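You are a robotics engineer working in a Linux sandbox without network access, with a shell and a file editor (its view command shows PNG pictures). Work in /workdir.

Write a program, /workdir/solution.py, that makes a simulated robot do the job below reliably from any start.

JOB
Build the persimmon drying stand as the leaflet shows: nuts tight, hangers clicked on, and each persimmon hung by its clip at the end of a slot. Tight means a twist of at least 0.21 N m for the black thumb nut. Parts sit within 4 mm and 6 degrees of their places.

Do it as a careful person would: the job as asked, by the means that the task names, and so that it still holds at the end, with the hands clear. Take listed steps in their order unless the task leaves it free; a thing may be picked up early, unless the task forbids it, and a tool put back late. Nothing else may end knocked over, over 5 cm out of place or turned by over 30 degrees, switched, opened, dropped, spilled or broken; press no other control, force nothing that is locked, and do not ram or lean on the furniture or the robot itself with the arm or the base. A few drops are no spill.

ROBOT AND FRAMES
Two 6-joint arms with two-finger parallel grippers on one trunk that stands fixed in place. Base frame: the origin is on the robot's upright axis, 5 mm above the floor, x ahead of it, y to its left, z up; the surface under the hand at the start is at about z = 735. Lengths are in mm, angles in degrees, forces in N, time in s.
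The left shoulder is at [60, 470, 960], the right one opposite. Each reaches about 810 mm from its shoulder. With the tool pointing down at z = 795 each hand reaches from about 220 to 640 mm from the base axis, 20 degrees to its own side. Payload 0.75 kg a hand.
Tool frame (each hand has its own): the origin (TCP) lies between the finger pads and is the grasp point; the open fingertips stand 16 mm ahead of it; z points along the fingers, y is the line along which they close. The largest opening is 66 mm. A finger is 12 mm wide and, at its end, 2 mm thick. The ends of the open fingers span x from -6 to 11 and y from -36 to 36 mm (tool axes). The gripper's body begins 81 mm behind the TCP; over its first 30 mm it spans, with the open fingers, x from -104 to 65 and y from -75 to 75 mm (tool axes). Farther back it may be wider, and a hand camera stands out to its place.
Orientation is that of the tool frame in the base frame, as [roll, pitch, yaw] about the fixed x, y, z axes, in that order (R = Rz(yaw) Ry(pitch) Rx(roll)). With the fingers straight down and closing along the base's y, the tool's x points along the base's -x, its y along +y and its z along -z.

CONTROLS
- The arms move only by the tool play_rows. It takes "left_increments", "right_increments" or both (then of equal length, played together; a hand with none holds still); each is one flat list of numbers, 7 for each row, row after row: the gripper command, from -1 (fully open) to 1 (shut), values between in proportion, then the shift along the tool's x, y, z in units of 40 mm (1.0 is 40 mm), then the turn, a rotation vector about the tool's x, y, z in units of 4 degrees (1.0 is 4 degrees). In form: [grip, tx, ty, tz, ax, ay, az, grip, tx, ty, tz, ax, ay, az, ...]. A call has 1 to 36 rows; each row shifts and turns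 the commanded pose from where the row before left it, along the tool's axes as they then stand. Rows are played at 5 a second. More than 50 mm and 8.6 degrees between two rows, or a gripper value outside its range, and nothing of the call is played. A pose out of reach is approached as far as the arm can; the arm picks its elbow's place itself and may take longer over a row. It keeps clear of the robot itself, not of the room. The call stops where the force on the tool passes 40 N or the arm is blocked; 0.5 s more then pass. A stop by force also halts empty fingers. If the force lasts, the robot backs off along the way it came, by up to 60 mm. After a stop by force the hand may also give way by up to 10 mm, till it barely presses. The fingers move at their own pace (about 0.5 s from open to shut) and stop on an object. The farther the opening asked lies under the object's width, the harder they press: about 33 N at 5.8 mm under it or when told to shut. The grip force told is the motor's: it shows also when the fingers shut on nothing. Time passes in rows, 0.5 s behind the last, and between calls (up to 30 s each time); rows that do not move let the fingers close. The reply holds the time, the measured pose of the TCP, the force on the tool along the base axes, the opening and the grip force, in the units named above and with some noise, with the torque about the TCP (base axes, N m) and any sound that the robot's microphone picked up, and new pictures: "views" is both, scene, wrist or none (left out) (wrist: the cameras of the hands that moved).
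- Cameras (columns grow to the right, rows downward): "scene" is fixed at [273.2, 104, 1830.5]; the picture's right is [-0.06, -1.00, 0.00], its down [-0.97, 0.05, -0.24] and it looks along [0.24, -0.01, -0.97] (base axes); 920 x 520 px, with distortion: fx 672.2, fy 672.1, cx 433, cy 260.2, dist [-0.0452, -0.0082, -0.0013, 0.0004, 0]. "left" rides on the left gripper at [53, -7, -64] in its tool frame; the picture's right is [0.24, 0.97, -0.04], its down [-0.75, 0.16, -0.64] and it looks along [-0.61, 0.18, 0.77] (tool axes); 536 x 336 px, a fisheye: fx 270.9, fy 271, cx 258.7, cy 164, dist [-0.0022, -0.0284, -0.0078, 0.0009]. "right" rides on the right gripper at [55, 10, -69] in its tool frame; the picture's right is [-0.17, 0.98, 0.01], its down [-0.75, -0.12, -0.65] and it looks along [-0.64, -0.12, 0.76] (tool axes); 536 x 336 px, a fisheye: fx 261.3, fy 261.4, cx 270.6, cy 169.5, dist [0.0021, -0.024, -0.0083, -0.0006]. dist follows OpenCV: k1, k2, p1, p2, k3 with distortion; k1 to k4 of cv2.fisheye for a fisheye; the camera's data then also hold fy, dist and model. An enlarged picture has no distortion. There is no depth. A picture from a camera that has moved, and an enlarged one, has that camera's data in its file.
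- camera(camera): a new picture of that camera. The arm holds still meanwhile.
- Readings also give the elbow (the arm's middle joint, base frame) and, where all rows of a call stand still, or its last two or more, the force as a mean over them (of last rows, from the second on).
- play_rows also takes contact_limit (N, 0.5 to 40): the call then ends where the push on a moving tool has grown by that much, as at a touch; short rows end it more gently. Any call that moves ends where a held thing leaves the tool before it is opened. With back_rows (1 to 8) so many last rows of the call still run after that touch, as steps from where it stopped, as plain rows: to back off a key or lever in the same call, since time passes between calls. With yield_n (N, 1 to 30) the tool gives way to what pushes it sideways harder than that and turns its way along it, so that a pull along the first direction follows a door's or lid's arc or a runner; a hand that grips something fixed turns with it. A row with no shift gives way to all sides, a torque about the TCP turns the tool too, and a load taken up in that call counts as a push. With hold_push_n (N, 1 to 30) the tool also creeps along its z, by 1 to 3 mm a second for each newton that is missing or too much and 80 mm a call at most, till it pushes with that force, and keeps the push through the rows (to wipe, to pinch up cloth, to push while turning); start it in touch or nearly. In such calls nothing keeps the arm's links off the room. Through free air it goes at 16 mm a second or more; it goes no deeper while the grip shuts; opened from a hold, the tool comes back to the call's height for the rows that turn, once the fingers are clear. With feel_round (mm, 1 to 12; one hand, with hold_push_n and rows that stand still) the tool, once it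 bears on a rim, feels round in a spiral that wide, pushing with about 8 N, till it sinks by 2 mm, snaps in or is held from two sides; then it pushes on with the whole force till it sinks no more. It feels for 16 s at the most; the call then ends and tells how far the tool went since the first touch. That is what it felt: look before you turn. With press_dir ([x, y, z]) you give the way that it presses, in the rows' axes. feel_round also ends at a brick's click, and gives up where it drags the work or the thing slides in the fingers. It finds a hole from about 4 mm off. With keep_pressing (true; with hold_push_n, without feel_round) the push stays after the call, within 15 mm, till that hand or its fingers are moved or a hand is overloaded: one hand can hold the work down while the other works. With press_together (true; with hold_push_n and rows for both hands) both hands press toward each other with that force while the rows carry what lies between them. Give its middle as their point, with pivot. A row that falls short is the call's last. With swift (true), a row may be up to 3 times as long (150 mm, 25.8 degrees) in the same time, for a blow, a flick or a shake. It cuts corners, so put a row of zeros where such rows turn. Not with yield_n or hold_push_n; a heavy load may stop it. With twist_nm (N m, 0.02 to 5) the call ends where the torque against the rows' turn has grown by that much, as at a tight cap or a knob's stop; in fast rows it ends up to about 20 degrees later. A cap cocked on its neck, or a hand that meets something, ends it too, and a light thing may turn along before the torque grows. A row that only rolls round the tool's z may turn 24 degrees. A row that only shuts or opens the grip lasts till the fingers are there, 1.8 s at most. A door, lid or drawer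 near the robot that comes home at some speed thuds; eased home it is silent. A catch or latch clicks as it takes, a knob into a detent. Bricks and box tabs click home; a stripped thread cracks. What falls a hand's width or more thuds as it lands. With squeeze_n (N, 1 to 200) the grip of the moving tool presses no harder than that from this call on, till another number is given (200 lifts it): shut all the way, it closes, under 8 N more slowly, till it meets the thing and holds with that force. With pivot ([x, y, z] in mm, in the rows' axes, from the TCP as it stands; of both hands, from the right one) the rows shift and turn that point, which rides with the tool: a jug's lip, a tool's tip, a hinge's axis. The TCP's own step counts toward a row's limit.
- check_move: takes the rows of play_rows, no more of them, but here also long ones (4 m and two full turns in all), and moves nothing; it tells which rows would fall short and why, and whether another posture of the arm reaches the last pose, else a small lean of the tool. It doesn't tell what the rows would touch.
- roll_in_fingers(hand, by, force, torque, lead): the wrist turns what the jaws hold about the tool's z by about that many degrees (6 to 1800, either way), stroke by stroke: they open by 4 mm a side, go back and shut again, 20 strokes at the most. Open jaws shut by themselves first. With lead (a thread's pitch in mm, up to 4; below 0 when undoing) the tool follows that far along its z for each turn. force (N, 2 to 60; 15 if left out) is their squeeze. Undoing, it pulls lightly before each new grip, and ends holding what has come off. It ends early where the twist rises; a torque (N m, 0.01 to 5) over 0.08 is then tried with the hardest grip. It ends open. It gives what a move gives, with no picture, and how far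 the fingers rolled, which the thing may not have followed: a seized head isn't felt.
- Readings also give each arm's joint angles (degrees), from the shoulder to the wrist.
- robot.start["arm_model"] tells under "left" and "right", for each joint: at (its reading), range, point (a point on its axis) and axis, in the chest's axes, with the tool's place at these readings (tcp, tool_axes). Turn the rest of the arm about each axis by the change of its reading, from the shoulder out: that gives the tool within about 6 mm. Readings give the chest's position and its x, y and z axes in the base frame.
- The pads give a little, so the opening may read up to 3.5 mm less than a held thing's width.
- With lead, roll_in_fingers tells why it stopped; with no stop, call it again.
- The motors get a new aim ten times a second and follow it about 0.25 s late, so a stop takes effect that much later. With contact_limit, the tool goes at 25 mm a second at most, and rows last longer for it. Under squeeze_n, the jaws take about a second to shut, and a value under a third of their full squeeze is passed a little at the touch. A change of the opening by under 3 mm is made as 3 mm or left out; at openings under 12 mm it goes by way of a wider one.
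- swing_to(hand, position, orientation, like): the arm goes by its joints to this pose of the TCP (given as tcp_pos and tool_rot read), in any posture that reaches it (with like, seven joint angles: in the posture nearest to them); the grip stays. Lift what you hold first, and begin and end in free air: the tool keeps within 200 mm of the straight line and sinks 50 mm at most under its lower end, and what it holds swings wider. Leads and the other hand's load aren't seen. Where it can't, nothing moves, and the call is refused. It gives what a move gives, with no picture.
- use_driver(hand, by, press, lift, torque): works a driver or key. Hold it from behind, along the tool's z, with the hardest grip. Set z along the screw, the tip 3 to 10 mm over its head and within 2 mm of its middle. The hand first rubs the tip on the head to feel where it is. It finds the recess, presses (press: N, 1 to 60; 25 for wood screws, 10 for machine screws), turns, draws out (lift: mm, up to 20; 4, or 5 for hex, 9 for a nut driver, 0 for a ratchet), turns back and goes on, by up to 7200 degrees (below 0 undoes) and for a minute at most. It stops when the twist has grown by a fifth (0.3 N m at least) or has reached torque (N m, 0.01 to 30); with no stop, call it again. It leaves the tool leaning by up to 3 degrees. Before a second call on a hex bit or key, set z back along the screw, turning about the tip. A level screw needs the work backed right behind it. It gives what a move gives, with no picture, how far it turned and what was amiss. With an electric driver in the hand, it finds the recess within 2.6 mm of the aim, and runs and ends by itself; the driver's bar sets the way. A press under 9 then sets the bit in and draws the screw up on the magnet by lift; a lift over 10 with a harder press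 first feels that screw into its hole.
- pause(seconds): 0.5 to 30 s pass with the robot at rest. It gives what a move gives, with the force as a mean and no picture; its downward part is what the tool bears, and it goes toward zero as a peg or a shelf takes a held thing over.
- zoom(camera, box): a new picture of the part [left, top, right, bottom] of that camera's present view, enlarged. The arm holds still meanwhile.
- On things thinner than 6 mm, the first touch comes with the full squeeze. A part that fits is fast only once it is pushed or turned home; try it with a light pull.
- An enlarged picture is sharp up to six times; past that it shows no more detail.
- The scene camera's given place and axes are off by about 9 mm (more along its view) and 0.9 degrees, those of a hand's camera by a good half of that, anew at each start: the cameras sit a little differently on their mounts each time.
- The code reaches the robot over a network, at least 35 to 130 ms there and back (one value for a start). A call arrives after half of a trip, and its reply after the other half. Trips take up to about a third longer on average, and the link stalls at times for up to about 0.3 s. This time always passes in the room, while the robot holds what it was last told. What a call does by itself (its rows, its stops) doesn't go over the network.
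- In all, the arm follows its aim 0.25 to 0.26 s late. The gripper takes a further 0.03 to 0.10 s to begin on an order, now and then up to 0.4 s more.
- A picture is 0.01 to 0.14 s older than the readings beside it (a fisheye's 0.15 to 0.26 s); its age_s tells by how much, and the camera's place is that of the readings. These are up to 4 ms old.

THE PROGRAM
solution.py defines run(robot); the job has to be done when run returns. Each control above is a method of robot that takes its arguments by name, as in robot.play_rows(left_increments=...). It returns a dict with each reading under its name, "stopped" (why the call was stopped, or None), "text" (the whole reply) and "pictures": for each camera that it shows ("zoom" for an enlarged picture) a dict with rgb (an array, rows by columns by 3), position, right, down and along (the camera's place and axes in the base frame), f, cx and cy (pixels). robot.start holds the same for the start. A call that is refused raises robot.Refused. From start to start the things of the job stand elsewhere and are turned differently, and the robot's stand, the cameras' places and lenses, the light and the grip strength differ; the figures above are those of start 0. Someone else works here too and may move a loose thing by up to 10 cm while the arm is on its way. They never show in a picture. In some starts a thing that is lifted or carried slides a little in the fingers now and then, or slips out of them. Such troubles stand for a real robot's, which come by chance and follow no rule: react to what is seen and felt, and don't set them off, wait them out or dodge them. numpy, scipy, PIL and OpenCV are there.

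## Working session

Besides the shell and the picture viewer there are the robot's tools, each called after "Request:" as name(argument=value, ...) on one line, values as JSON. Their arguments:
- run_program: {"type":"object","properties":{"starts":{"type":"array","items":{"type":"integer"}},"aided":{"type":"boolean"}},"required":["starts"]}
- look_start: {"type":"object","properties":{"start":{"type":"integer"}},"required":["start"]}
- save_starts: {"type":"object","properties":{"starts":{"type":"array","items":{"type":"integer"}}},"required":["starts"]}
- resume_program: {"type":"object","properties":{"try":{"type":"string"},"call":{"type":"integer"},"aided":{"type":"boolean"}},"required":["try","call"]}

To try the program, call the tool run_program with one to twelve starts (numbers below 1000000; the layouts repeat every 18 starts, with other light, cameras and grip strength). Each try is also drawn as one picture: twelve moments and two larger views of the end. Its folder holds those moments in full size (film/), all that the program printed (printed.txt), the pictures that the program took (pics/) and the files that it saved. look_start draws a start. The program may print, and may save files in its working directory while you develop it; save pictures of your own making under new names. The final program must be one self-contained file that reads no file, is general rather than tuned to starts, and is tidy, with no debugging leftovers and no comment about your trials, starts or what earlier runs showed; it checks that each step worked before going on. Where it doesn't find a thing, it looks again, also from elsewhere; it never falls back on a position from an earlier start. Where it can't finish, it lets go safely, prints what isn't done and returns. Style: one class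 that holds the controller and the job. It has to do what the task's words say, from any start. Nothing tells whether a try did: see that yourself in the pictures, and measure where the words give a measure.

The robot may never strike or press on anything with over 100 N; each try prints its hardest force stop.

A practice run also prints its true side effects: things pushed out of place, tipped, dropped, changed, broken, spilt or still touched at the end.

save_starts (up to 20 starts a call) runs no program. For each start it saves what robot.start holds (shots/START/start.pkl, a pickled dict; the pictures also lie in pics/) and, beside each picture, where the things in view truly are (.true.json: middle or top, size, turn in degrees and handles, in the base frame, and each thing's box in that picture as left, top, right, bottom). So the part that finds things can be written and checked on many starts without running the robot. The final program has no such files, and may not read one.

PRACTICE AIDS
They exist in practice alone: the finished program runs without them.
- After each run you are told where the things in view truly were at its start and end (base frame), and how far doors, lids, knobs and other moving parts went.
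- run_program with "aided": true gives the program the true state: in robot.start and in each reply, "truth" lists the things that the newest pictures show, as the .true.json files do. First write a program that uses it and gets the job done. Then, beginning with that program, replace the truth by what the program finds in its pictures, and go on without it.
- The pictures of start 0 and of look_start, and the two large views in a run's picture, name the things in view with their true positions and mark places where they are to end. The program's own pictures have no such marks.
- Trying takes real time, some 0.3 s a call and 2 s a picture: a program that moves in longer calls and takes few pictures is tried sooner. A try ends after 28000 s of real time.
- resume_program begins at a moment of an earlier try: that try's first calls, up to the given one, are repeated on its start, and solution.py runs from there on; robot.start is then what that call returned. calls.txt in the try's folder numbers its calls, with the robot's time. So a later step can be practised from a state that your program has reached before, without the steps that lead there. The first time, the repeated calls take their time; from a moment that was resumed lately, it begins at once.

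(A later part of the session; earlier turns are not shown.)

```bash
cd /workdir && ls && wc -l src/*.py && cat src/70_handling.py
```

```text
dev
pics
runs
shots
solution.py
src
src_bak1
src_bak2
start0
tmp
tools
  176 src/10_geo.py
  132 src/20_shapes.py
  146 src/30_vision.py
  227 src/40_state.py
  283 src/50_seeing.py
  200 src/60_moving.py
  242 src/70_handling.py
  108 src/80_job.py
  194 src/85_steps.py
    3 src/90_run.py
 1711 total

    # ---- handling parts

    def look(self, names, cameras, focus=None, margin=8.0):
        """Takes pictures of the first part, or of some points, and fits all the parts. Gives those that fit.

        Where the first one doesn't, the other cameras are asked too.
        """
        focus = self.point(names[0], SKINS[kind_of(names[0])]) if focus is None else focus
        pictures, seen = [], False
        for group in (cameras, [camera for camera in (*SIDE, 'scene') if camera not in cameras]):
            if group and not seen:
                pictures += [picture for camera in group for picture in self.snap(camera, focus, margin)]
                seen = self.follow(names[0], pictures) > 0
        return names[:seen] + [name for name in names[1:] if self.follow(name, pictures)]

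    def watch(self, hand, points, berth=45.0, slant=75.0):
        """Takes a hand to where its camera sees some points between its open fingers, at about that slant, if it can."""
        points = np.atleast_2d(points)
        target, eye = points.mean(0), self.local[hand + ' camera'][:3, 3]
        obstacles, hull, options = self.obstacles((), hand), hull_of(66), []
        for skew, lean, reach in product(range(-150, 151, 15), (-30, -15, 0, 15, 25, 35), (200, 240, 280, 330, 400)):
            R = tool_axes(heading_of(target - SHOULDER[hand]) + skew, lean)
            T = pose(target - R @ (eye - reach * unit(eye)), R)
            cost = strain(self.angles(hand, T)) + abs(lean + 40 - slant) / 25 + (skew / 150)**4
            options.append((cost + abs(reach - 1.3 * np.ptp(points, axis=0).max()) / 200, len(options), T))
        best, chosen = np.inf, None
        for cost, _, T in sorted(options):
            if cost < best and self.room(obstacles, carry(T, hull), berth) >= berth:
                camera = carry(T, eye)
                hits = cast([(solids, shifted(S, -camera)) for solids, S in obstacles], unit(points - camera))[0]
                cost += 10 * np.mean(hits < np.linalg.norm(points - camera, axis=1) - 20)
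                if cost < best:
                    best, chosen = cost, T
        if chosen is not None:
            self.set_jaws(hand, 66)
            self.travel(hand, self.angles(hand, chosen))
        return chosen is not None

    def effort(self, hand, tools, shift):
        """How awkward it is for a hand to take poses, to back out of them and to shift them; endless under the table."""
        lowest = (tools[..., 2, :3] @ PALM_CORNERS.T).min(-1) + tools[..., 2, 3]
        total = sum(strain(self.angles(hand, T)) for T in (tools, tools @ BACK_OFF, shifted(tools, shift)))
        return np.where(lowest > self.where('table')[2, 3] + 2, total, np.inf)

    def ways(self, kind, place):
        return grips(kind, round(self.scale, 2), tuple(-place[2, :3].round(1)))

    def plan(self, name, goals, entry, handicaps=None):
        """The best hand, grip, width and last tool pose that take a part to a goal by way of a shift from it, or None.

        Goals with handicaps are stopovers to choose from; a goal without is final and needs a proper grip.
        """
        kind, place, options = kind_of(name), self.where(name), []
        holder = self.parent[name] if self.parent[name] in SIDE else None
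        ways = [(inverse(self.local[name]), self.opening(holder), 0)] if holder else self.ways(kind, place)
        if handicaps is None:
            ways, handicaps = [way for way in ways if self.is_proper(kind, way[0])], np.zeros(1)
        if not ways:
            return None
        tools, widths, costs = (np.array(column) for column in zip(*ways))
        starts, goals = place @ tools, np.reshape(goals, (-1, 1, 4, 4)) @ twins(kind)
        for hand in [holder] if holder else SIDE:
            first = costs if holder else costs + 0.3 * self.effort(hand, starts, LIFT)
            choices = np.flatnonzero(np.isfinite(handicaps)), np.arange(goals.shape[1]), np.flatnonzero(np.isfinite(first))
            sizes = [len(choice) for choice in choices]
            if min(sizes):
                sample = self.random.choice(np.prod(sizes), min(np.prod(sizes), 40000), replace=False)
                i, twin, j = (choice[index] for choice, index in zip(choices, np.unravel_index(sample, sizes)))
                ends = goals[i, twin] @ tools[j]
                roll = self.angles(hand, ends)[:, 5] - self.angles(hand, starts)[j, 5]
                total = first[j] + 0.7 * self.effort(hand, ends, entry) + handicaps[i]
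                total += (roll / (150 if kind == 'persimmon' else 300))**4
                options += [(total[k], hand, j[k], ends[k]) for k in np.flatnonzero(np.isfinite(total))]
        obstacles, best, chosen, tries = self.obstacles([name]), np.inf, None, 0

        def crowding(T, j):
            room = self.room(obstacles, carry(T, hull_of(min(widths[j] + GAPE, 66))))
            return np.inf if room < 0.5 else 3 / (room + 1)

        at_start = {0: 0} if holder else {}
        for total, hand, j, end in sorted(options, key=lambda option: option[0]):
            if total > best - 0.8 or tries > 1500:
                break
            if j not in at_start:
                at_start[j] = crowding(starts[j], j)
            total += at_start[j]
            if total < best:
                total, tries = total + crowding(end, j), tries + 1
            if total < best:
                best, chosen = total, (hand, tools[j], widths[j], end)
        return chosen

    def is_proper(self, kind, grip):
        """A nut has to lie on the axis of the wrist that turns it, and a hanger has to be pressed by its knob."""
        x, y, z = carry(grip, PAD * UP) / self.scale
        if kind == 'nut':
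            return tilt_of(grip) > 176.5 and np.hypot(x, y) < 2.2 and 5.5 < z < 14
        return kind != 'hanger' or z > PLATE_TOP

    def grasp(self, name, hand, grip, width):
        """Closes a hand on a part."""
        self.park(OTHER[hand])
        self.set_jaws(hand, width + GAPE)
        self.travel(hand, self.angles(hand, self.where(name) @ grip @ BACK_OFF))
        self.doubt(name, 1.5 * ON_TABLE)
        if not self.look([name], [hand]):
            self.forget(name)
            raise RuntimeError(f'the {name} is not where it was')
        T = self.where(name) @ grip
        if gap(self.where(hand), T @ BACK_OFF)[0] > 8:
            self.glide(hand, T @ BACK_OFF)
        self.glide(hand, T @ pose(-5 * UP))
        self.settle(hand, T)
        self.set_jaws(hand, 0, FRUIT_SQUEEZE if kind_of(name) == 'persimmon' else 200)
        if not -5 < self.opening(hand) - width < 3:
            self.let_go(hand, width)
            self.forget(name)
            raise RuntimeError(f'the fingers did not close on the {name}')
        held = inverse(self.where(hand)) @ self.where(name)
        held[1, 3] -= (held @ grip)[1, 3]
        self.put(name, hand, held, 1.0)
        self.fumbles = 0

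    def check_load(self, hand, *others):
        """Sees how the part sits in the hand, and where other parts in the same view are."""
        name = self.load(hand)
        self.doubt(name, IN_HAND)
        if self.opening(hand) < 6 or name not in self.look([name, *others], [hand]):
            raise RuntimeError(f'the {name} has slipped')

    def find_load(self, hand):
        """Looks for a part that may have swung far round in the fingers. Tells if it was found."""
        name, pad, rated = self.load(hand), carry(self.where(hand), PAD), []
        around = pad + 70 * np.vstack([np.eye(3), -np.eye(3)])
        self.watch(OTHER[hand], pad - 15 * UP, 90.0)
        pictures = [picture for camera in (*SIDE, 'scene') for picture in self.snap(camera, around)]
        memory = self.remember()
        for angle in range(-100, 101, 20):
            self.put(name, hand, pose(PAD, turn(angle * Y)) @ pose(-PAD) @ self.local[name], 1.0)
            self.doubt(name, SLIP)
            rated.append((self.fit([name], pictures), -abs(angle), angle, self.remember()))
            self.recall(memory)
        self.recall(max(rated)[-1])
        return max(rated)[0] > 0

    def let_go(self, hand, width):
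        self.set_jaws(hand, width + GAPE)
        self.glide(hand, self.where(hand) @ BACK_OFF)

    def release(self, hand, parent, *others):
        """Leaves the held part where it is, as a piece of its parent, and sees that it stays there."""
        name = self.load(hand)
        self.put(name, parent, inverse(self.where(parent)) @ self.where(name), 1.8)
        self.way_out[hand] = 60 * UP
        self.let_go(hand, self.opening(hand))
        self.doubt('sole', ON_TABLE)
        if name not in self.look([name, *others], [*SIDE, 'scene']):
            self.forget(name)
            raise RuntimeError(f'the {name} has not stayed where it was put')

    def nearest(self, name, goal):
        """Of the poses at a goal that look alike, the one nearest to a part's own."""
        off = yaw_of(inverse(goal) @ self.where(name))
        return goal @ flat_pose(0, 0, 0, off - wrap(off, PERIOD[kind_of(name)]))

    def tool_for(self, hand, goal):
        """The pose of the hand that puts its part at a goal."""
        name = self.load(hand)
        return self.nearest(name, goal) @ inverse(self.local[name])

    def carry_over(self, name, plan, entry):
        """Picks a part up and takes it to the way into its goal, unless it shifts in the fingers. Tells if it got there."""
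        hand, grip, width, end = plan
        if self.load(hand) != name:
            self.grasp(name, hand, grip, width)
            self.glide(hand, shifted(self.where(hand), LIFT), 8.0)
            self.check_load(hand)
            if np.greater(gap(self.local[name] @ grip @ pose(PAD), pose(PAD)), (6, 8)).any():
                return False
        self.park(OTHER[hand])
        self.travel(hand, np.clip(self.angles(hand, shifted(end @ inverse(self.local[name] @ grip), entry)), *STOPS))
        return True

    def set_down(self, name, places, handicaps, parent='table'):
        """Moves a part to the best of some places."""
        while plan := self.plan(name, places, LIFT, handicaps):
            if self.carry_over(name, plan, LIFT):
                hand, grip, _, end = plan
                self.look([name], [hand])
                T = shifted(self.tool_for(hand, end @ inverse(grip)), 0.5 * UP)
                self.glide(hand, shifted(T, 6 * UP))
                self.settle(hand, T, tolerance=1.3)
                self.release(hand, parent)
                return
        raise RuntimeError(f'the {name} cannot be moved')

    def spots(self, name, roll=0, reserved=()):
        """Free places on the table for a part that is rolled by that much, and handicaps for crowded and far ones."""
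        kind, attitude = kind_of(name), self.resting(kind_of(name), roll)
        grid = product(range(260, 630, 24), range(-504, 505, 24), range(0, 360 if roll else PERIOD[kind], 36))
        places = self.where('table') @ np.array([flat_pose(x, y, 0, yaw) for x, y, yaw in grid]) @ attitude
        taken = np.vstack([self.point(other, SKINS[kind_of(other)]) for other in self.known() if other != name] + list(reserved))
        rim = self.scale * some_of(SKINS[kind], 80) @ places[:, :2, :3].transpose(0, 2, 1) + places[:, None, :2, 3]
        room = KDTree(taken[:, :2]).query(rim, distance_upper_bound=80)[0].min(1)
        way = np.linalg.norm(places[:, :2, 3] - self.where(name)[:2, 3], axis=1)
        return places[room > 16], (60 / (room + 1) + way / 200)[room > 16]

    def bring_nearer(self, name, goal, entry):
        """Sets a part down where a hand can take it on to a goal, or else where it lies better than it does."""
        kind, found = kind_of(name), []
        for roll in (90,) if kind == 'post' else (0, 90) if tilt_of(self.where(name)) > 45 else (0,):
            places, handicaps = self.spots(name, roll)
            onward = 20 + roll / 15 + np.linalg.norm(places[:, :2, 3] - goal[:2, 3], axis=1) / 60
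            tools = [tool for tool, _, _ in self.ways(kind, places[0]) if self.is_proper(kind, tool)]
            for hand in SIDE if tools else ():
                last = self.effort(hand, goal @ twins(kind)[:, None] @ tools, entry).min(0)
                for j in some_of(np.flatnonzero(np.isfinite(last)), 50):
                    onward = np.minimum(onward, 0.7 * last[j] + 1.5 * self.effort(hand, places @ tools[j], LIFT))
            found.append((places, handicaps + onward))
        self.set_down(name, *map(np.concatenate, zip(*found)))

    def within_reach(self, kind, goal, entry, spoken_for=()):
        """A loose part of a kind, and the plan that takes it to a goal. One that is held or has fallen comes first."""
        for _ in range(4):
            loose = [name for name in self.known(kind) if name not in (*self.fitted.values(), *spoken_for)]
            loose.sort(key=lambda name: (self.parent[name] not in SIDE, gap(self.where(name), goal)[0]))
            loose = [name for name in loose if self.parent[name] in SIDE or tilt_of(self.where(name)) > 15][:1] or loose
            if not loose:
                raise RuntimeError(f'no {kind} is to be seen')
            for name in loose:
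                if plan := self.plan(name, goal, entry):
                    return name, plan
            self.bring_nearer(loose[0], goal, entry)
        raise RuntimeError(f'no {kind} can be brought to its place')

    def fetch(self, step, entry):
        """Brings a loose part to the place of a step, shifted by entry. Gives the part and the hand that holds it."""
        while True:
            name, plan = self.within_reach(step[0], self.place(*step), entry)
            if self.carry_over(name, plan, entry):
                return name, plan[0]
```

```bash
cd /workdir && cat src/80_job.py src/85_steps.py src/90_run.py
```

```text
    # ---- the steps of the job

    def seat(self, name, x=0.0, y=0.0, z=0.0, yaw=0.0):
        """The pose at a point of a part's nominal shape."""
        return self.where(name) @ flat_pose(*self.scale * np.array([x, y, z]), yaw)

    def place(self, kind, index=0, end=0):
        """Where the leaflet wants the part of a step."""
        if kind == 'post':
            return self.seat('sole', index * SPAN, 0, SOLE_TOP)
        if kind == 'beam':
            right, left = (self.point(self.fitted['post', side], STUD_TOP * UP) for side in (-1, 1))
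            return flat_pose(*(left + right) / 2 - self.scale * STUD * UP, heading_of(left - right))
        if kind == 'nut':
            return self.seat(self.fitted['post', index], z=POST_TOP + BEAM_TOP)
        if kind == 'hanger':
            return self.seat('beam', index * PITCH, 0, NOTCH_FLOOR - PLATE_LOW, 90)
        return self.seat(self.fitted['hanger', index], end * (SLOT_END + STEM), 0, PLATE_TOP - HEAD_LOW)

    def confirm(self, step, name):
        """Counts a step as done if its part is seen to sit in its place."""
        key = pose(KEYS[step[0]][0])
        shift, angle = gap(self.where(name) @ key, self.nearest(name, self.place(*step)) @ key)
        angle = tilt_of(self.where(name)) if step[0] == 'persimmon' else angle
        if shift > 2.8 or angle > 5:
            raise RuntimeError(f'the {name} is {shift:.1f} mm and {angle:.0f} degrees off its place')
        self.fitted[step] = name

    def face(self, name, yaw):
        """Of the two ways round that look alike, takes a part to lie the one nearer to this yaw."""
        if abs(wrap(yaw_of(self.where(name)) - yaw)) > 90:
            self.put(name, self.parent[name], self.local[name] @ flat_pose(0, 0, 0, 180), 0.5 * ON_TABLE + 0.1)

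    def towing_way(self):
        """Poses of the sole on its way to where both arms reach it, clear of the block that holds the posts."""
        start, block, ways = self.where('sole'), self.bodies(self.known('block')), []
        for y, bend in product((0, 15, 30), (1, 2, 4)):
            end = self.where('table') @ flat_pose(HOME[0], y, 0, 90)
            way = [shifted(blend(start, end, t), (t**bend - t) * (end[1, 3] - start[1, 3]) * Y) for t in np.linspace(0, 1, 30)]
            ways.append((min(distance(block, carry(self.sized(T), SKINS['sole']), 20) for T in way[2:]), -len(ways), way))
        return max(ways)[2]

    def towing_poses(self, hand, way):
        """Poses of a hand whose shut fingers stay in the socket on its side while the sole goes a way."""
        options, obstacles, hull = [], self.obstacles(['sole']), hull_of(0)
        for roll, skew, extra in product(range(-90, 91, 30), range(-45, 46, 15), (-6, 0, 8, 16)):
            poses = []
            for T in way:
                mouth = carry(self.sized(T), (SIDE[hand] * SPAN, 0, SOLE_TOP))
                out = mouth - SHOULDER[hand]
                lean = np.interp(np.linalg.norm(out[:2]), (520, 670, 760), (extra, 31 + extra, 60))
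                axes = tool_axes(heading_of(out) + skew, lean) @ turn(roll * UP)
                poses.append(pose(mouth, axes) @ pose((-2.5, 0, 12 * np.cos(RAD * lean) - TIP)))
            room = min(self.room(obstacles, carry(T, hull)) for T in (poses[0], poses[0] @ BACK_OFF))
            room = min(room, *(self.room(self.obstacles(['sole', 'beam']), carry(T, hull)) for T in poses[3::3]))
            cost = strain(self.angles(hand, np.array(poses))).max() + abs(roll) / 90 + abs(skew) / 40 + extra / 8
            options.append((cost - min(room, 12) / 2, len(options), poses))
        return min(options)[2]

    def clear_way(self, way):
        """Sets aside what lies in the sole's way. The beam rides on the sole, clear of the hand that has to reach farther."""
        left, right = (np.linalg.norm(self.point('sole', (side * SPAN, 0, 0)) - SHOULDER[hand]) for hand, side in SIDE.items())
        berth = np.array([np.clip((right - left) / 1.5, -32, 32), 67, SOLE_TOP])
        swept = [carry(self.sized(T), np.vstack([SKINS['sole'], SKINS['beam'] + berth])) for T in way]
        course = KDTree(np.vstack(swept[2:])[:, :2])
        for name in self.known()[::-1]:
            room = course.query(self.point(name, some_of(SKINS[kind_of(name)], 200))[:, :2], distance_upper_bound=14)[0].min()
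            if self.parent[name] != 'table' or kind_of(name) in ('sole', 'block', 'post') or room > 14:
                continue
            if name == 'beam':
                self.set_down(name, self.seat('sole', *berth), np.zeros(1), 'sole')
            else:
                self.set_down(name, *self.spots(name, 0, swept))

    def tow(self):
        """Draws the sole toward the robot with a hand in each socket."""
        self.clear_way(self.towing_way())
        for hand in SIDE:
            self.set_jaws(hand, 0)
            self.travel(hand, self.angles(hand, self.towing_poses(hand, self.towing_way())[0] @ pose(-75 * UP)))
        self.doubt('sole', 1.5 * ON_TABLE)
        if not self.look(['sole'], [*SIDE, 'scene']):
            raise RuntimeError('the sole is not where it was')
        way = self.towing_way()
        poses = {hand: self.towing_poses(hand, way) for hand in SIDE}
        for hand in SIDE:
            self.glide(hand, poses[hand][0] @ pose(-16 * UP))
            self.settle(hand, poses[hand][0] @ pose(-14 * UP), tolerance=1.5)
            self.glide(hand, poses[hand][0], 6.0)
        pull, aims = 5 * unit(way[-1][:3, 3] - way[0][:3, 3]), {}
        for hand in SIDE:
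            path = self.lead(hand, self.angles(hand, np.array(poses[hand])))[1:]
            aims[hand] = [q + give(hand, q, pull - (3 + 8 * ramp(tilt_of(T), 165, 145)) * UP) for q, T in zip(path, poses[hand])]
        for stretch in np.split(np.arange(len(way)), [1, 4, 7, 11, 17]):
            self.play({hand: [aims[hand][i] for i in stretch] for hand in SIDE})
            left, right = (carry(self.where(hand), (3, 0, TIP)) for hand in SIDE)
            hooked = max(left[2], right[2]) < self.point('sole', SOLE_TOP * UP)[2] - 1
            if not hooked:
                break
        self.put('sole', 'table', flat_pose(*(left + right)[:2] / 2, 0, heading_of(left - right)), [8, 6, 0.2, 0.1, 0.1, 3])
        self.play({hand: [self.joints[hand]] * 2 for hand in SIDE})
        for hand in SIDE:
            self.glide(hand, shifted(self.where(hand), 70 * UP))
        if self.parent['beam'] == 'sole':
            slide = BEAM_SLIDE * (way[0] - self.where('sole'))[:3, 3]
            self.put('beam', 'sole', inverse(self.where('sole')) @ shifted(self.where('beam'), slide), [6, 9, 0.3, 0.1, 0.1, 3])
        if len(self.look(['sole', 'beam'], [*SIDE, 'scene'])) < 2 or not hooked:
            raise RuntimeError('the sole or the beam did not follow the fingers')

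    def lay_out(self):
        """A nut has to be turned from straight above, which an arm can only do near by: brings sole and nuts there."""
        self.face('sole', 90)
        if np.greater(gap(self.where('sole'), self.towing_way()[-1]), (30, 6)).any():
            self.tow()
        posts = [(SHAPES['post'], self.sized(self.place('post', side))) for side in (-1, 1)]
        if distance(posts, self.point('beam', SKINS['beam'])) < 7:
            self.set_down('beam', self.seat('sole', 0, 60, SOLE_TOP), np.zeros(1), 'sole')
        nuts = []
        for side in (-1, 1):
            goal = self.seat('sole', side * SPAN, 0, SOLE_TOP + POST_TOP + BEAM_TOP)
            nuts.append(self.within_reach('nut', goal, 30 * UP, nuts)[0])
        self.fitted['sole',] = 'sole'

    def line_up(self, hand, step, height, *others):
        """Brings the held part to a height over its place by sight of it and of others. Gives the hand's last pose."""
        name, keys = self.load(hand), KEYS[step[0]]
        self.doubt('sole', ON_TABLE)
        self.check_load(hand, *others)
        self.glide(hand, shifted(self.tool_for(hand, self.place(*step)), (height + 7) * UP))
        self.doubt(name, 0.3 * IN_HAND)
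        seen = [part for key in keys
                for part in self.look([name, *others], [hand, OTHER[hand]], self.point(name, key) - np.outer((0, 20), UP), 25)]
        if not set(seen) & set(others):
            raise RuntimeError(f'the place for the {name} is not to be seen')
        T = self.tool_for(hand, self.place(*step))
        self.creep(hand, shifted(T, height * UP), carry(self.sized(self.local[name]), keys))
        return T

    def set_post(self, side):
        step, depth = ('post', side), self.scale * TENON
        name, hand = self.fetch(step, (depth + 20) * UP)
        self.watch(OTHER[hand], carry(self.place(*step), list(product((-11, 11), (-11, 11), [0]))), 60.0, slant=60.0)
        if self.push(hand, self.line_up(hand, step, depth + 1.5, 'sole'), 21, wiggle=2.5, least=12) > 3:
            raise RuntimeError(f'the {name} does not go into its socket')
        self.release(hand, 'sole', 'sole')
        self.confirm(step, name)

    def mount_beam(self):
        step, depth, posts = ('beam',), self.scale * STUD, self.known('post')
        name, hand = self.fetch(step, (depth + 22) * UP)
        self.watch(OTHER[hand], self.point(self.fitted['post', -SIDE[hand]], STUD_TOP * UP))
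        if self.push(hand, self.line_up(hand, step, depth + 1.5, *posts, 'sole'), 18, wiggle=2.0, least=9) > 3:
            raise RuntimeError('the beam does not go over the studs')
        self.release(hand, 'sole', 'sole', *posts)
        self.face(name, 90)
        self.confirm(step, name)

    def nut_height(self, side, name):
        """Looks how far a nut stands over the beam."""
        post = self.fitted['post', side]
        self.doubt(name, [0.2, 0.2, 1, 0.3, 0.3, 3])
        self.doubt('sole', ON_TABLE)
        if name not in self.look([name, post, 'beam'], SIDE, self.point(name, (0, 0, 0)), 30):
            raise RuntimeError(f'the {name} is not on its stud')
        return (inverse(self.seat('beam', z=BEAM_TOP)) @ self.where(name))[2, 3]

    def start_nut(self, side):
        step, depth, post = ('nut', side), self.scale * (STUD - BEAM_TOP), self.fitted['post', side]
        name, hand = self.fetch(step, (depth + 20) * UP)
        self.roll(hand, -36 * ((self.joints[hand][5] + STROKE / 2) // 36))
        self.watch(OTHER[hand], self.point(post, STUD_TOP * UP), 85.0)
        T = self.line_up(hand, step, depth + 1.5, post, 'beam')
        if not self.is_proper('nut', inverse(self.local[name])):
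            raise RuntimeError(f'the {name} is askew in the fingers')
        self.push(hand, shifted(T, (depth - 3) * UP), 3)
        self.play({hand: [self.aim[hand] + give(hand, self.joints[hand], -4 * UP)]})
        before = self.nut_height(side, name)
        self.roll(hand, STROKE / 2 - self.joints[hand][5], 8.0)
        if before - self.nut_height(side, name) < 0.4:
            raise RuntimeError(f'the {name} has not caught the thread')
        self.put(name, post, inverse(self.where(post)) @ self.where(name), 0.5)
        self.fitted[step] = name

    def tighten_nut(self, side):
        name, hand = self.fitted['nut', side], 'left' if side > 0 else 'right'
        tools = [tool for tool, _, cost in self.ways('nut', np.eye(4)) if not cost]
        for _ in range(12):
            self.set_jaws(hand, 45)
            T = min((self.where(name) @ tool for tool in tools), key=lambda T: (self.angles(hand, T)[5] + 166) % 360)
            grip = inverse(self.where(name)) @ T
            if gap(self.where(hand), T)[0] > 10:
                self.travel(hand, self.angles(hand, T @ BACK_OFF))
                self.watch(OTHER[hand], self.point(name, (0, 0, 0)), 85.0)
                self.glide(hand, T)
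            self.roll(hand, self.angles(hand, T)[5] - self.joints[hand][5], 23.0)
            self.roll(hand, 0)
            free = 360 / LEAD * (self.nut_height(side, name) - 1.5)
            self.settle(hand, self.where(name) @ grip, [(0, -15, PAD[2]), (0, 15, PAD[2])], 0.9)
            self.set_jaws(hand, 0)
            held = inverse(self.where(hand)) @ self.where(name)
            twist = self.roll(hand, np.clip(free, 0, STROKE / 2 - self.joints[hand][5]))
            while twist < TIGHT and self.joints[hand][5] < STROKE / 2 - 8:
                twist = self.roll(hand, np.clip((TIGHT + 0.05 - twist) / 0.03, 2, 12))
                if twist > TIGHT:
                    twist = np.mean([twist] + [self.roll(hand, 0) for _ in range(3)])
            self.local[name] = self.local[name] @ flat_pose(0, 0, 0, yaw_of(inverse(self.where(name)) @ self.where(hand) @ held))
            if twist >= TIGHT:
                self.let_go(hand, self.opening(hand))
                if self.nut_height(side, name) > 1.5:
                    raise RuntimeError(f'the {name} has jammed')
                self.fitted['twist', side] = name
                return
        raise RuntimeError(f'the {name} does not get tight')

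    def click_hanger(self, notch):
        step, depth = ('hanger', notch), self.scale * (PLATE_LOW + BEAM_TOP - NOTCH_FLOOR)
        name, hand = self.fetch(step, (depth + 20) * UP)
        self.watch(OTHER[hand], carry(self.place(*step), PLATE_LOW * UP))
        self.push(hand, self.line_up(hand, step, depth, 'beam'), 30, wiggle=2.0, least=30, deepest=6)
        if not self.clicked:
            raise RuntimeError(f'the {name} has not clicked')
        self.release(hand, 'beam', 'beam')
        self.face(name, 0)
        self.confirm(step, name)

    def hang_persimmon(self, notch, end):
        step, hanger = ('persimmon', notch, end), self.fitted['hanger', notch]
        out = end * self.where(hanger)[:3, 0]
        entry = self.scale * (68 * out + 30 * UP)
        name, (hand, grip, width, _) = self.within_reach('persimmon', self.place(*step), entry)
        if self.load(hand) != name and gap(self.where(name), self.place(*step))[0] < 25:
            self.grasp(name, hand, grip, width)
            stations = [(-1.8, 1.5)]
        else:
            name, hand = self.fetch(step, entry)
            stations = [(40, 5), (24, 5), (6, 4), (-0.8, 1.5)]
        self.way_out[hand] = 45 * out
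        self.watch(OTHER[hand], self.point(hanger, [(end * x, 0, PLATE_TOP) for x in (SLOT_END, HANGER_END)]), 90.0)
        for way, height in stations:
            self.doubt('sole', 0.5 * ON_TABLE)
            self.doubt(name, IN_HAND)
            focus = np.vstack([self.point(name, SKINS['persimmon']), self.point(hanger, (0, 0, PLATE_TOP))])
            if len(self.look([name, hanger], SIDE, focus, 15)) < 2 and way > 30:
                raise RuntimeError(f'the {name} or its slot is not to be seen')
            T = shifted(self.tool_for(hand, self.place(*step)), way * out + height * UP)
            if way > 30:
                self.glide(hand, T)
            else:
                self.creep(hand, T, carry(self.sized(self.local[name]), KEYS['persimmon']), out, 1.5)
        self.release(hand, hanger, hanger)
        self.confirm(step, name)

    def withdraw(self, hand):
        """Takes a hand out of the work, with the loose part that it may hold."""
        self.anchor(hand)
        name, gripping = self.load(hand), self.jaws[hand] > 0.99 and self.opening(hand) > 6
        if name and not gripping:
            self.forget(name)
        if gripping and not name:
            self.set_jaws(hand, self.opening(hand) + GAPE)
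        way, self.way_out[hand] = self.way_out[hand], 60 * UP
        if self.where(hand)[2, 3] < TABLE_HEIGHT + 230:
            self.glide(hand, shifted(self.where(hand), way if self.load(hand) else 60 * UP), 8.0)

    def recover(self):
        """Gets the hands clear and the parts known again. A part that a hand cannot get right is set down."""
        self.fumbles += 1
        for hand in SIDE:
            self.withdraw(hand)
        for hand in SIDE:
            if (name := self.load(hand)) and (not self.find_load(hand) or self.fumbles > 3):
                self.set_down(name, *self.spots(name, 90 * (kind_of(name) == 'post')))
        self.refresh()

    def build(self):
        actions = dict(sole=self.lay_out, post=self.set_post, beam=self.mount_beam, nut=self.start_nut,
                       twist=self.tighten_nut, hanger=self.click_hanger, persimmon=self.hang_persimmon)
        if not self.known():
            self.survey()
        for step in STEPS:
            for attempt in range(8):
                if step in self.fitted:
                    break
                try:
                    if attempt:
                        self.recover()
                    elif step == STEPS[0]:
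                        self.refresh()
                    actions[step[0]](*step[1:])
                except (RuntimeError, self.robot.Refused) as trouble:
                    self.report(trouble)
            if step not in self.fitted:
                break
            self.done(step)
        for hand in SIDE:
            self.park(hand)

    def report(self, trouble):
        print(trouble)

    def done(self, step):
        pass

def run(robot):
    StandBuilder(robot).build()
```

```bash
cd /workdir && cat src/10_geo.py src/20_shapes.py
```

```text
"""Builds the persimmon drying stand: posts, beam, thumb nuts, hangers and persimmons.

One Kalman filter holds the places of all parts and cameras and the errors of the joint readings. It is fed by
fitting the parts' edges to the pictures. Lengths are in mm, angles in degrees, forces in N.
"""
from functools import lru_cache
from itertools import product

import cv2
import numpy as np
from scipy.spatial import ConvexHull, KDTree
from scipy.spatial.transform import Rotation

RAD = np.pi / 180
X, Y, UP = np.eye(3)


# ---------------------------------------------------------------------------------------------------- poses

def unit(v):
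    v = np.asarray(v, float)
    return v / np.maximum(np.linalg.norm(v, axis=-1, keepdims=True), 1e-12)


def turn(vector):
    """Rotation matrix of a rotation vector."""
    return cv2.Rodrigues(RAD * np.asarray(vector, float))[0]


def turn_of(matrix):
    """Rotation vector of a rotation or a pose."""
    return Rotation.from_matrix(matrix[:3, :3]).as_rotvec(degrees=True)


def pose(position=(0, 0, 0), rotation=None):
    out = np.eye(4)
    out[:3, 3] = position
    if rotation is not None:
        out[:3, :3] = rotation
    return out


def flat_pose(x, y, z, yaw=0.0):
    return pose((x, y, z), turn(yaw * UP))


def inverse(T):
    return pose(-T[:3, :3].T @ T[:3, 3], T[:3, :3].T)


def carry(T, points):
    return np.asarray(points, float) @ T[:3, :3].T + T[:3, 3]


def shifted(T, shift):
    return pose(shift) @ T


def heading_of(v):
    return np.degrees(np.arctan2(v[1], v[0]))


def yaw_of(T):
    return heading_of(T[:, 0])


def tilt_of(T):
    return np.degrees(np.arccos(np.clip(T[2, 2], -1, 1)))


def wrap(angle, period=360.0):
    return (angle + period / 2) % period - period / 2


def gap(A, B):
    """Distance and angle between two poses."""
    cosine = ((A[:3, :3] * B[:3, :3]).sum() - 1) / 2
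    return np.linalg.norm(A[:3, 3] - B[:3, 3]), np.degrees(np.arccos(np.clip(cosine, -1, 1)))


def blend(A, B, t):
    return pose(A[:3, 3] + t * (B[:3, 3] - A[:3, 3]), A[:3, :3] @ turn(t * turn_of(A[:3, :3].T @ B[:3, :3])))


def tool_axes(heading, lean=0.0, bank=0.0):
    """Fingers down and closing across the heading, their tips leaning out along it and banked to its left."""
    return turn(heading * UP) @ turn(bank * X) @ turn((180 - lean) * Y)


def ramp(value, low, high):
    return np.minimum(np.maximum((value - low) / (high - low), 0), 1)


# ----------------------------------------------------------------------------------------------------- arms

SIDE = {'left': 1, 'right': -1}
OTHER = {'left': 'right', 'right': 'left'}
SHOULDER = {hand: np.array([60.0, 470.0 * side, 960.0]) for hand, side in SIDE.items()}
LINKS = np.array([[0, 0, 0], [59.7, 0, 300], [300, 0, 0], [0, 0, 0], [199.8, 0, 0], [0, 0, 0]])
AXES = np.array([UP, Y, Y, X, Y, X])
ZERO = np.array([0, 0, 90.0, 0, 0, 0])
FLANGE = turn(90 * Y)
LIMITS = np.array([[-150, -60, 24, -95, 12, -168], [150, 68, 150, 95, 120, 168]])
STOPS = np.array([[-170, -100, 8, -170, 5, -174], [170, 69.4, 170, 170, 125, 174]])
# How far the command runs ahead of a joint that turns backward or forward against its friction.
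SLACK = np.array([[-0.12, -2.7, -0.7, -0.1, -0.2, -0.1], [0.12, -0.25, -0.1, 0.1, 0.2, 0.1]])
STIR = np.array([0.03, 0.15, 0.08, 0.1, 0.1, 0.15])  # the least turn that is worth asking of each joint
REVERSAL = np.array([0.8, 0.9, 0.7, 0.8, 0.8, 0.8])  # the share of the slack that a small step back takes up
STIFFNESS = np.array([2.9, 4.6, 4.0, 1.5, 2.0, 0.5])  # N m per degree


def chain(hand, q):
    """Tool pose, and each joint's point and axis, at these joint angles."""
    R, p, points, axes = np.eye(3), SHOULDER[hand], [], []
    for angle, axis, link in zip(q - ZERO, AXES, LINKS):
        points.append(p)
        axes.append(R @ axis)
        R = R @ turn(axis * angle)
        p = p + R @ link
    return pose(p, R @ FLANGE), np.array(points), np.array(axes)


def forward(hand, q):
    return chain(hand, q)[0]


def backward(hand, T):
    """Joint angles for tool poses, elbow up and wrist bent down; the arm is stretched toward a pose out of reach."""
    w = T[..., :3, 3] - LINKS[4, 0] * T[..., :3, 2] - SHOULDER[hand]
    upper, fore, d = np.linalg.norm(LINKS[1]), LINKS[2, 0], np.linalg.norm(w, axis=-1)
    crook = np.arctan2(LINKS[1, 0], LINKS[1, 2])
    q1 = np.arctan2(w[..., 1], w[..., 0])
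    q2 = np.arccos(w[..., 2] / d) - np.arccos(np.minimum((upper**2 + d * d - fore**2) / (2 * upper * d), 1)) - crook
    q3 = np.arccos(np.clip((d * d - upper**2 - fore**2) / (2 * upper * fore), -1, 1)) + crook
    along = np.stack([np.cos(q1) * np.sin(q2 + q3), np.sin(q1) * np.sin(q2 + q3), np.cos(q2 + q3)], -1)
    across = np.stack([-np.sin(q1), np.cos(q1), 0 * q1], -1)
    W = np.stack([along, across, np.cross(along, across)], -2) @ T[..., :3, :3] @ FLANGE.T
    return np.degrees(np.stack([q1, q2, q3, np.arctan2(W[..., 1, 0], -W[..., 2, 0]),
                                np.arccos(np.clip(W[..., 0, 0], -1, 1)), np.arctan2(W[..., 0, 1], W[..., 0, 2])], -1))


def levelled(hand, q, up):
    """A posture near by, with the wrist in the same place, in which this direction of the tool points up."""
    T = forward(hand, q)
    axis = np.cross(up, T[2, :3])
    R = turn(np.degrees(np.arctan2(np.linalg.norm(axis), up @ T[2, :3])) * unit(axis))
    return np.clip(backward(hand, T @ pose(LINKS[4, 0] * (R[:, 2] - UP), R)), *STOPS)


def strain(q):
    """How awkward postures are; endless beyond the joints' limits."""
    room = np.minimum(q - LIMITS[0], LIMITS[1] - q)
    return np.where(room > 0, np.exp(-np.abs(room) / [10, 6, 18, 15, 14, 8]), np.inf).sum(-1)


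def jacobian(hand, q, point):
    """Shift of a point that rides with the tool, and the tool's turn, for a degree of each joint."""
    _, points, axes = chain(hand, q)
    return np.vstack([RAD * np.cross(axes, point - points).T, axes.T])


def burden(hand, q):
    """The shoulder's sag and friction grow with the arm's reach."""
    return np.array([1, np.linalg.norm((carry(forward(hand, q), -100 * UP) - SHOULDER[hand])[:2]) / 500, 1, 1, 1, 1])


def give(hand, q, force):
    """How far the command has to lie beyond the joints for the tool to press with a force."""
    return jacobian(hand, q, forward(hand, q)[:3, 3])[:3].T @ force / (1000 * RAD * STIFFNESS)


def read_pose(reply, hand):
    rotation = Rotation.from_euler('xyz', reply[hand + '_tool_rot'], degrees=True)
    return pose(reply[hand + '_tcp_pos'], rotation.as_matrix())


# --------------------------------------------------------------------------------------------------- shapes

AIR, PALE, BROWN, ORANGE, GREEN, BLACK, HOLE, WHITE, STEEL, FINGER, HIDDEN = range(11)


def solid(corners, material):
    """A convex body: its corners, face planes, and edges with the normals of their two faces."""
    corners = np.asarray(corners, float)
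    hull = ConvexHull(corners)
    planes, edges, normals = hull.equations, [], []
    for i, neighbours in enumerate(hull.neighbors):
        for k, j in enumerate(neighbours):
            if i < j and planes[i, :3] @ planes[j, :3] < 0.9995:
                edges.append(np.delete(hull.simplices[i], k))
                normals.append(planes[[i, j], :3])
    middle = (corners.min(0) + corners.max(0)) / 2
    return dict(corners=corners, triangles=corners[hull.simplices], planes=np.unique(planes.round(5), axis=0),
                edges=np.array(edges), normals=np.array(normals), material=material, middle=middle,
                radius=np.linalg.norm(corners - middle, axis=1).max())


def box(length, width, low, high, material, x=0.0, y=0.0):
    return solid(list(product((x - length / 2, x + length / 2), (y - width / 2, y + width / 2), (low, high))), material)


def lathe(rings, sides, material, x=0.0):
    """A body through regular polygons, given as (height, radius)."""
    angles = (np.arange(sides) + 0.5) * 2 * np.pi / sides
    return solid([(x + r * np.cos(a), r * np.sin(a), z) for z, r in rings for a in angles], material)


def skin(solids, spacing):
    """Points all over some bodies."""
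    points = []
    for a, b, c in np.concatenate([s['triangles'] for s in solids]):
        n = int(max(np.linalg.norm([b - a, c - a, c - b], axis=1)) / spacing) + 1
        points += [a + (i * (b - a) + j * (c - a)) / n for i in range(n + 1) for j in range(n + 1 - i)]
    points = np.array(points)
    thinned = points[np.unique(np.round(points / spacing), axis=0, return_index=True)[1]]
    return np.concatenate([thinned] + [s['corners'] for s in solids])


# The kit at its nominal size; the filter finds the common scale.
SPAN, PITCH = 135.0, 72.0
SOLE_TOP, THROAT, TENON, POST_TOP, STUD = 26.0, 24.9, 21.3, 104.0, 31.2
BEAM_TOP, NOTCH_FLOOR, NOTCH = 22.0, 17.0, 30.0
PLATE_LOW, PLATE_TOP, SLOT_END, HANGER_END = 15.1, 19.1, 46.5, 72.4
STEM, HEAD_LOW, HEAD_TOP = 2.5, 66.0, 76.0
LANDS = [-155] + [k * PITCH + s * NOTCH / 2 for k in (-1, 0, 1) for s in (-1, 1)] + [155]
PRONG = [(SLOT_END, 3.1, PLATE_TOP), (62.5, 3.1, PLATE_TOP), (HANGER_END, 7.1, PLATE_LOW + 1),
         (HANGER_END, 14, PLATE_LOW + 1), (62.5, 14, PLATE_TOP), (SLOT_END, 14, PLATE_TOP)]
LEG = [(17.9, 0), (17.9, PLATE_LOW), (14.4, PLATE_LOW), (14.4, 3), (16.5, 0)]
STUD_TOP = POST_TOP + STUD
SHAPES = {
    'sole': [box(330, 160, 0, THROAT, BROWN), box(247.2, 22.8, THROAT, SOLE_TOP, BROWN)]
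    + [box(330, 68.6, THROAT, SOLE_TOP, BROWN, 0, s * 45.7) for s in (-1, 1)]
    + [box(18.6, 22.8, THROAT, SOLE_TOP, BROWN, s * 155.7) for s in (-1, 1)]
    + [box(20.7, 20.7, THROAT - 1, THROAT + 0.001, HOLE, s * SPAN) for s in (-1, 1)],
    'block': [box(120, 70, 0, 26, BROWN)],
    'post': [lathe([(-TENON, 11.6), (1.8 - TENON, 14.1), (0, 14.1)], 4, PALE), box(26, 26, 0, POST_TOP, PALE),
             lathe([(POST_TOP, 3.7), (STUD_TOP - 3, 3.9), (STUD_TOP, 1.8)], 16, STEEL)],
    'beam': [box(310, 28, 0, NOTCH_FLOOR, PALE)]
    + [box(b - a, 28, NOTCH_FLOOR, BEAM_TOP, PALE, (a + b) / 2) for a, b in zip(LANDS[::2], LANDS[1::2])]
    + [lathe([(BEAM_TOP - 1, 4.6), (BEAM_TOP + 0.001, 4.6)], 16, HOLE, s * SPAN) for s in (-1, 1)],
    'nut': [lathe([(4, 15.05), (16, 15.05)], 10, BLACK), lathe([(15, 4.4), (16.001, 4.4)], 16, HOLE),
            lathe([(0, 9), (4, 9)], 16, STEEL)],
    'hanger': [box(2 * SLOT_END, 28, PLATE_LOW, PLATE_TOP, GREEN), box(26.2, 16.2, PLATE_TOP, 32.2, GREEN)]
    + [solid([(s * x, y, z) for x, z in LEG for y in (-14, 14)], GREEN) for s in (-1, 1)]
    + [solid([(s * x, t * y, z) for x, y, top in PRONG for z in (PLATE_LOW, top)], GREEN)
       for s, t in product((-1, 1), repeat=2)],
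    'persimmon': [lathe([(0, 11.6), (6.3, 22.8), (17.6, 27.3), (31, 27.5), (43.8, 23.1), (49.5, 10)], 28, ORANGE),
                  lathe([(45, 21), (48, 21), (51, 4)], 8, HIDDEN),
                  lathe([(50, STEM), (HEAD_LOW, STEM)], 12, WHITE),
                  lathe([(HEAD_LOW, 7.42), (HEAD_TOP - 1, 7.42), (HEAD_TOP + 0.3, 6.2)], 20, WHITE)],
}

TIP = 16.0
# Cross-sections of a finger in the tool's frame: z, and the ranges of x and of y outward from half the opening.
SECTIONS = [(TIP, (-1.5, 8.5), (-0.1, 1.5)), (-18, (-14.3, 15), (3.4, 16.7)), (-33, (-21, 35), (5, 25)),
            (-46, (-21, 35), (6, 26)), (-85, (-18, 22), (8, 28))]
FINGERS = {s: [solid([(x, s * y, z) for z, xs, ys in sections for x in xs for y in ys], material)
               for sections, material in ((SECTIONS[:2], FINGER), (SECTIONS[1:], HIDDEN))] for s in (-1, 1)}
PALM = [box(64, 150, -115, -81, HIDDEN), box(70, 80, -215, -115, HIDDEN), box(72, 50, -150, -81, HIDDEN, -70)]
BRACKET = [box(38, 52, -100, -60, HIDDEN, 50)]
PLINTH = ([box(376, 1400, 600, 841, HIDDEN)], np.eye(4))
LIMB = [box(1, 1, 0, 1, HIDDEN)]
FINGER_SKIN = {s: skin(finger, 6) for s, finger in FINGERS.items()}
PALM_SKIN = skin(PALM + BRACKET, 14)
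PALM_CORNERS = np.concatenate([s['corners'] for s in PALM + BRACKET])
SKINS = {kind: skin(solids, 8) for kind, solids in SHAPES.items()}


def hull_of(opening):
    """Points all over a hand."""
    return np.concatenate([PALM_SKIN, *(points + s * opening / 2 * Y for s, points in FINGER_SKIN.items())])


def distance(bodies, points, far=60.0):
    """How near the points come to (solids, placement) pairs; below zero if one is inside."""
    least = far
    for solids, T in bodies:
        inner, scale = carry(np.linalg.inv(T), points), np.linalg.norm(T[:3, 0])
        for s in solids:
            near = inner[((inner - s['middle'])**2).sum(1) < (s['radius'] + max(least, 0))**2]
            if len(near):
                least = min(least, scale * (near @ s['planes'][:, :3].T + s['planes'][:, 3]).max(1).min())
    return least


def cast(bodies, rays):
    """First hit of each ray from the origin on (solids, placement) pairs: range, normal and material."""
    reach, normal, material = np.full(len(rays), 1e6), np.zeros((len(rays), 3)), np.zeros(len(rays), int)
    for solids, T in bodies:
        back = np.linalg.inv(T)
        eye, ways = back[:3, 3], rays @ back[:3, :3].T
        square = (ways * ways).sum(1)
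        for s in solids:
            to = s['middle'] - eye
            near = np.flatnonzero(to @ to - (ways @ to)**2 / square < s['radius']**2)
            if not len(near):
                continue
            slope = ways[near] @ s['planes'][:, :3].T
            slope[np.abs(slope) < 1e-9] = 1e-9
            t = -(s['planes'][:, :3] @ eye + s['planes'][:, 3]) / slope
            enter = np.where(slope < 0, t, -1e9)
            face, first = enter.argmax(1), enter.max(1)
            hit = (first < np.where(slope > 0, t, 1e9).min(1)) & (first > 0) & (first < reach[near])
            reach[near[hit]], material[near[hit]] = first[hit], s['material']
            normal[near[hit]] = unit(s['planes'][face[hit], :3] @ T[:3, :3].T)
    return reach, normal, material
```

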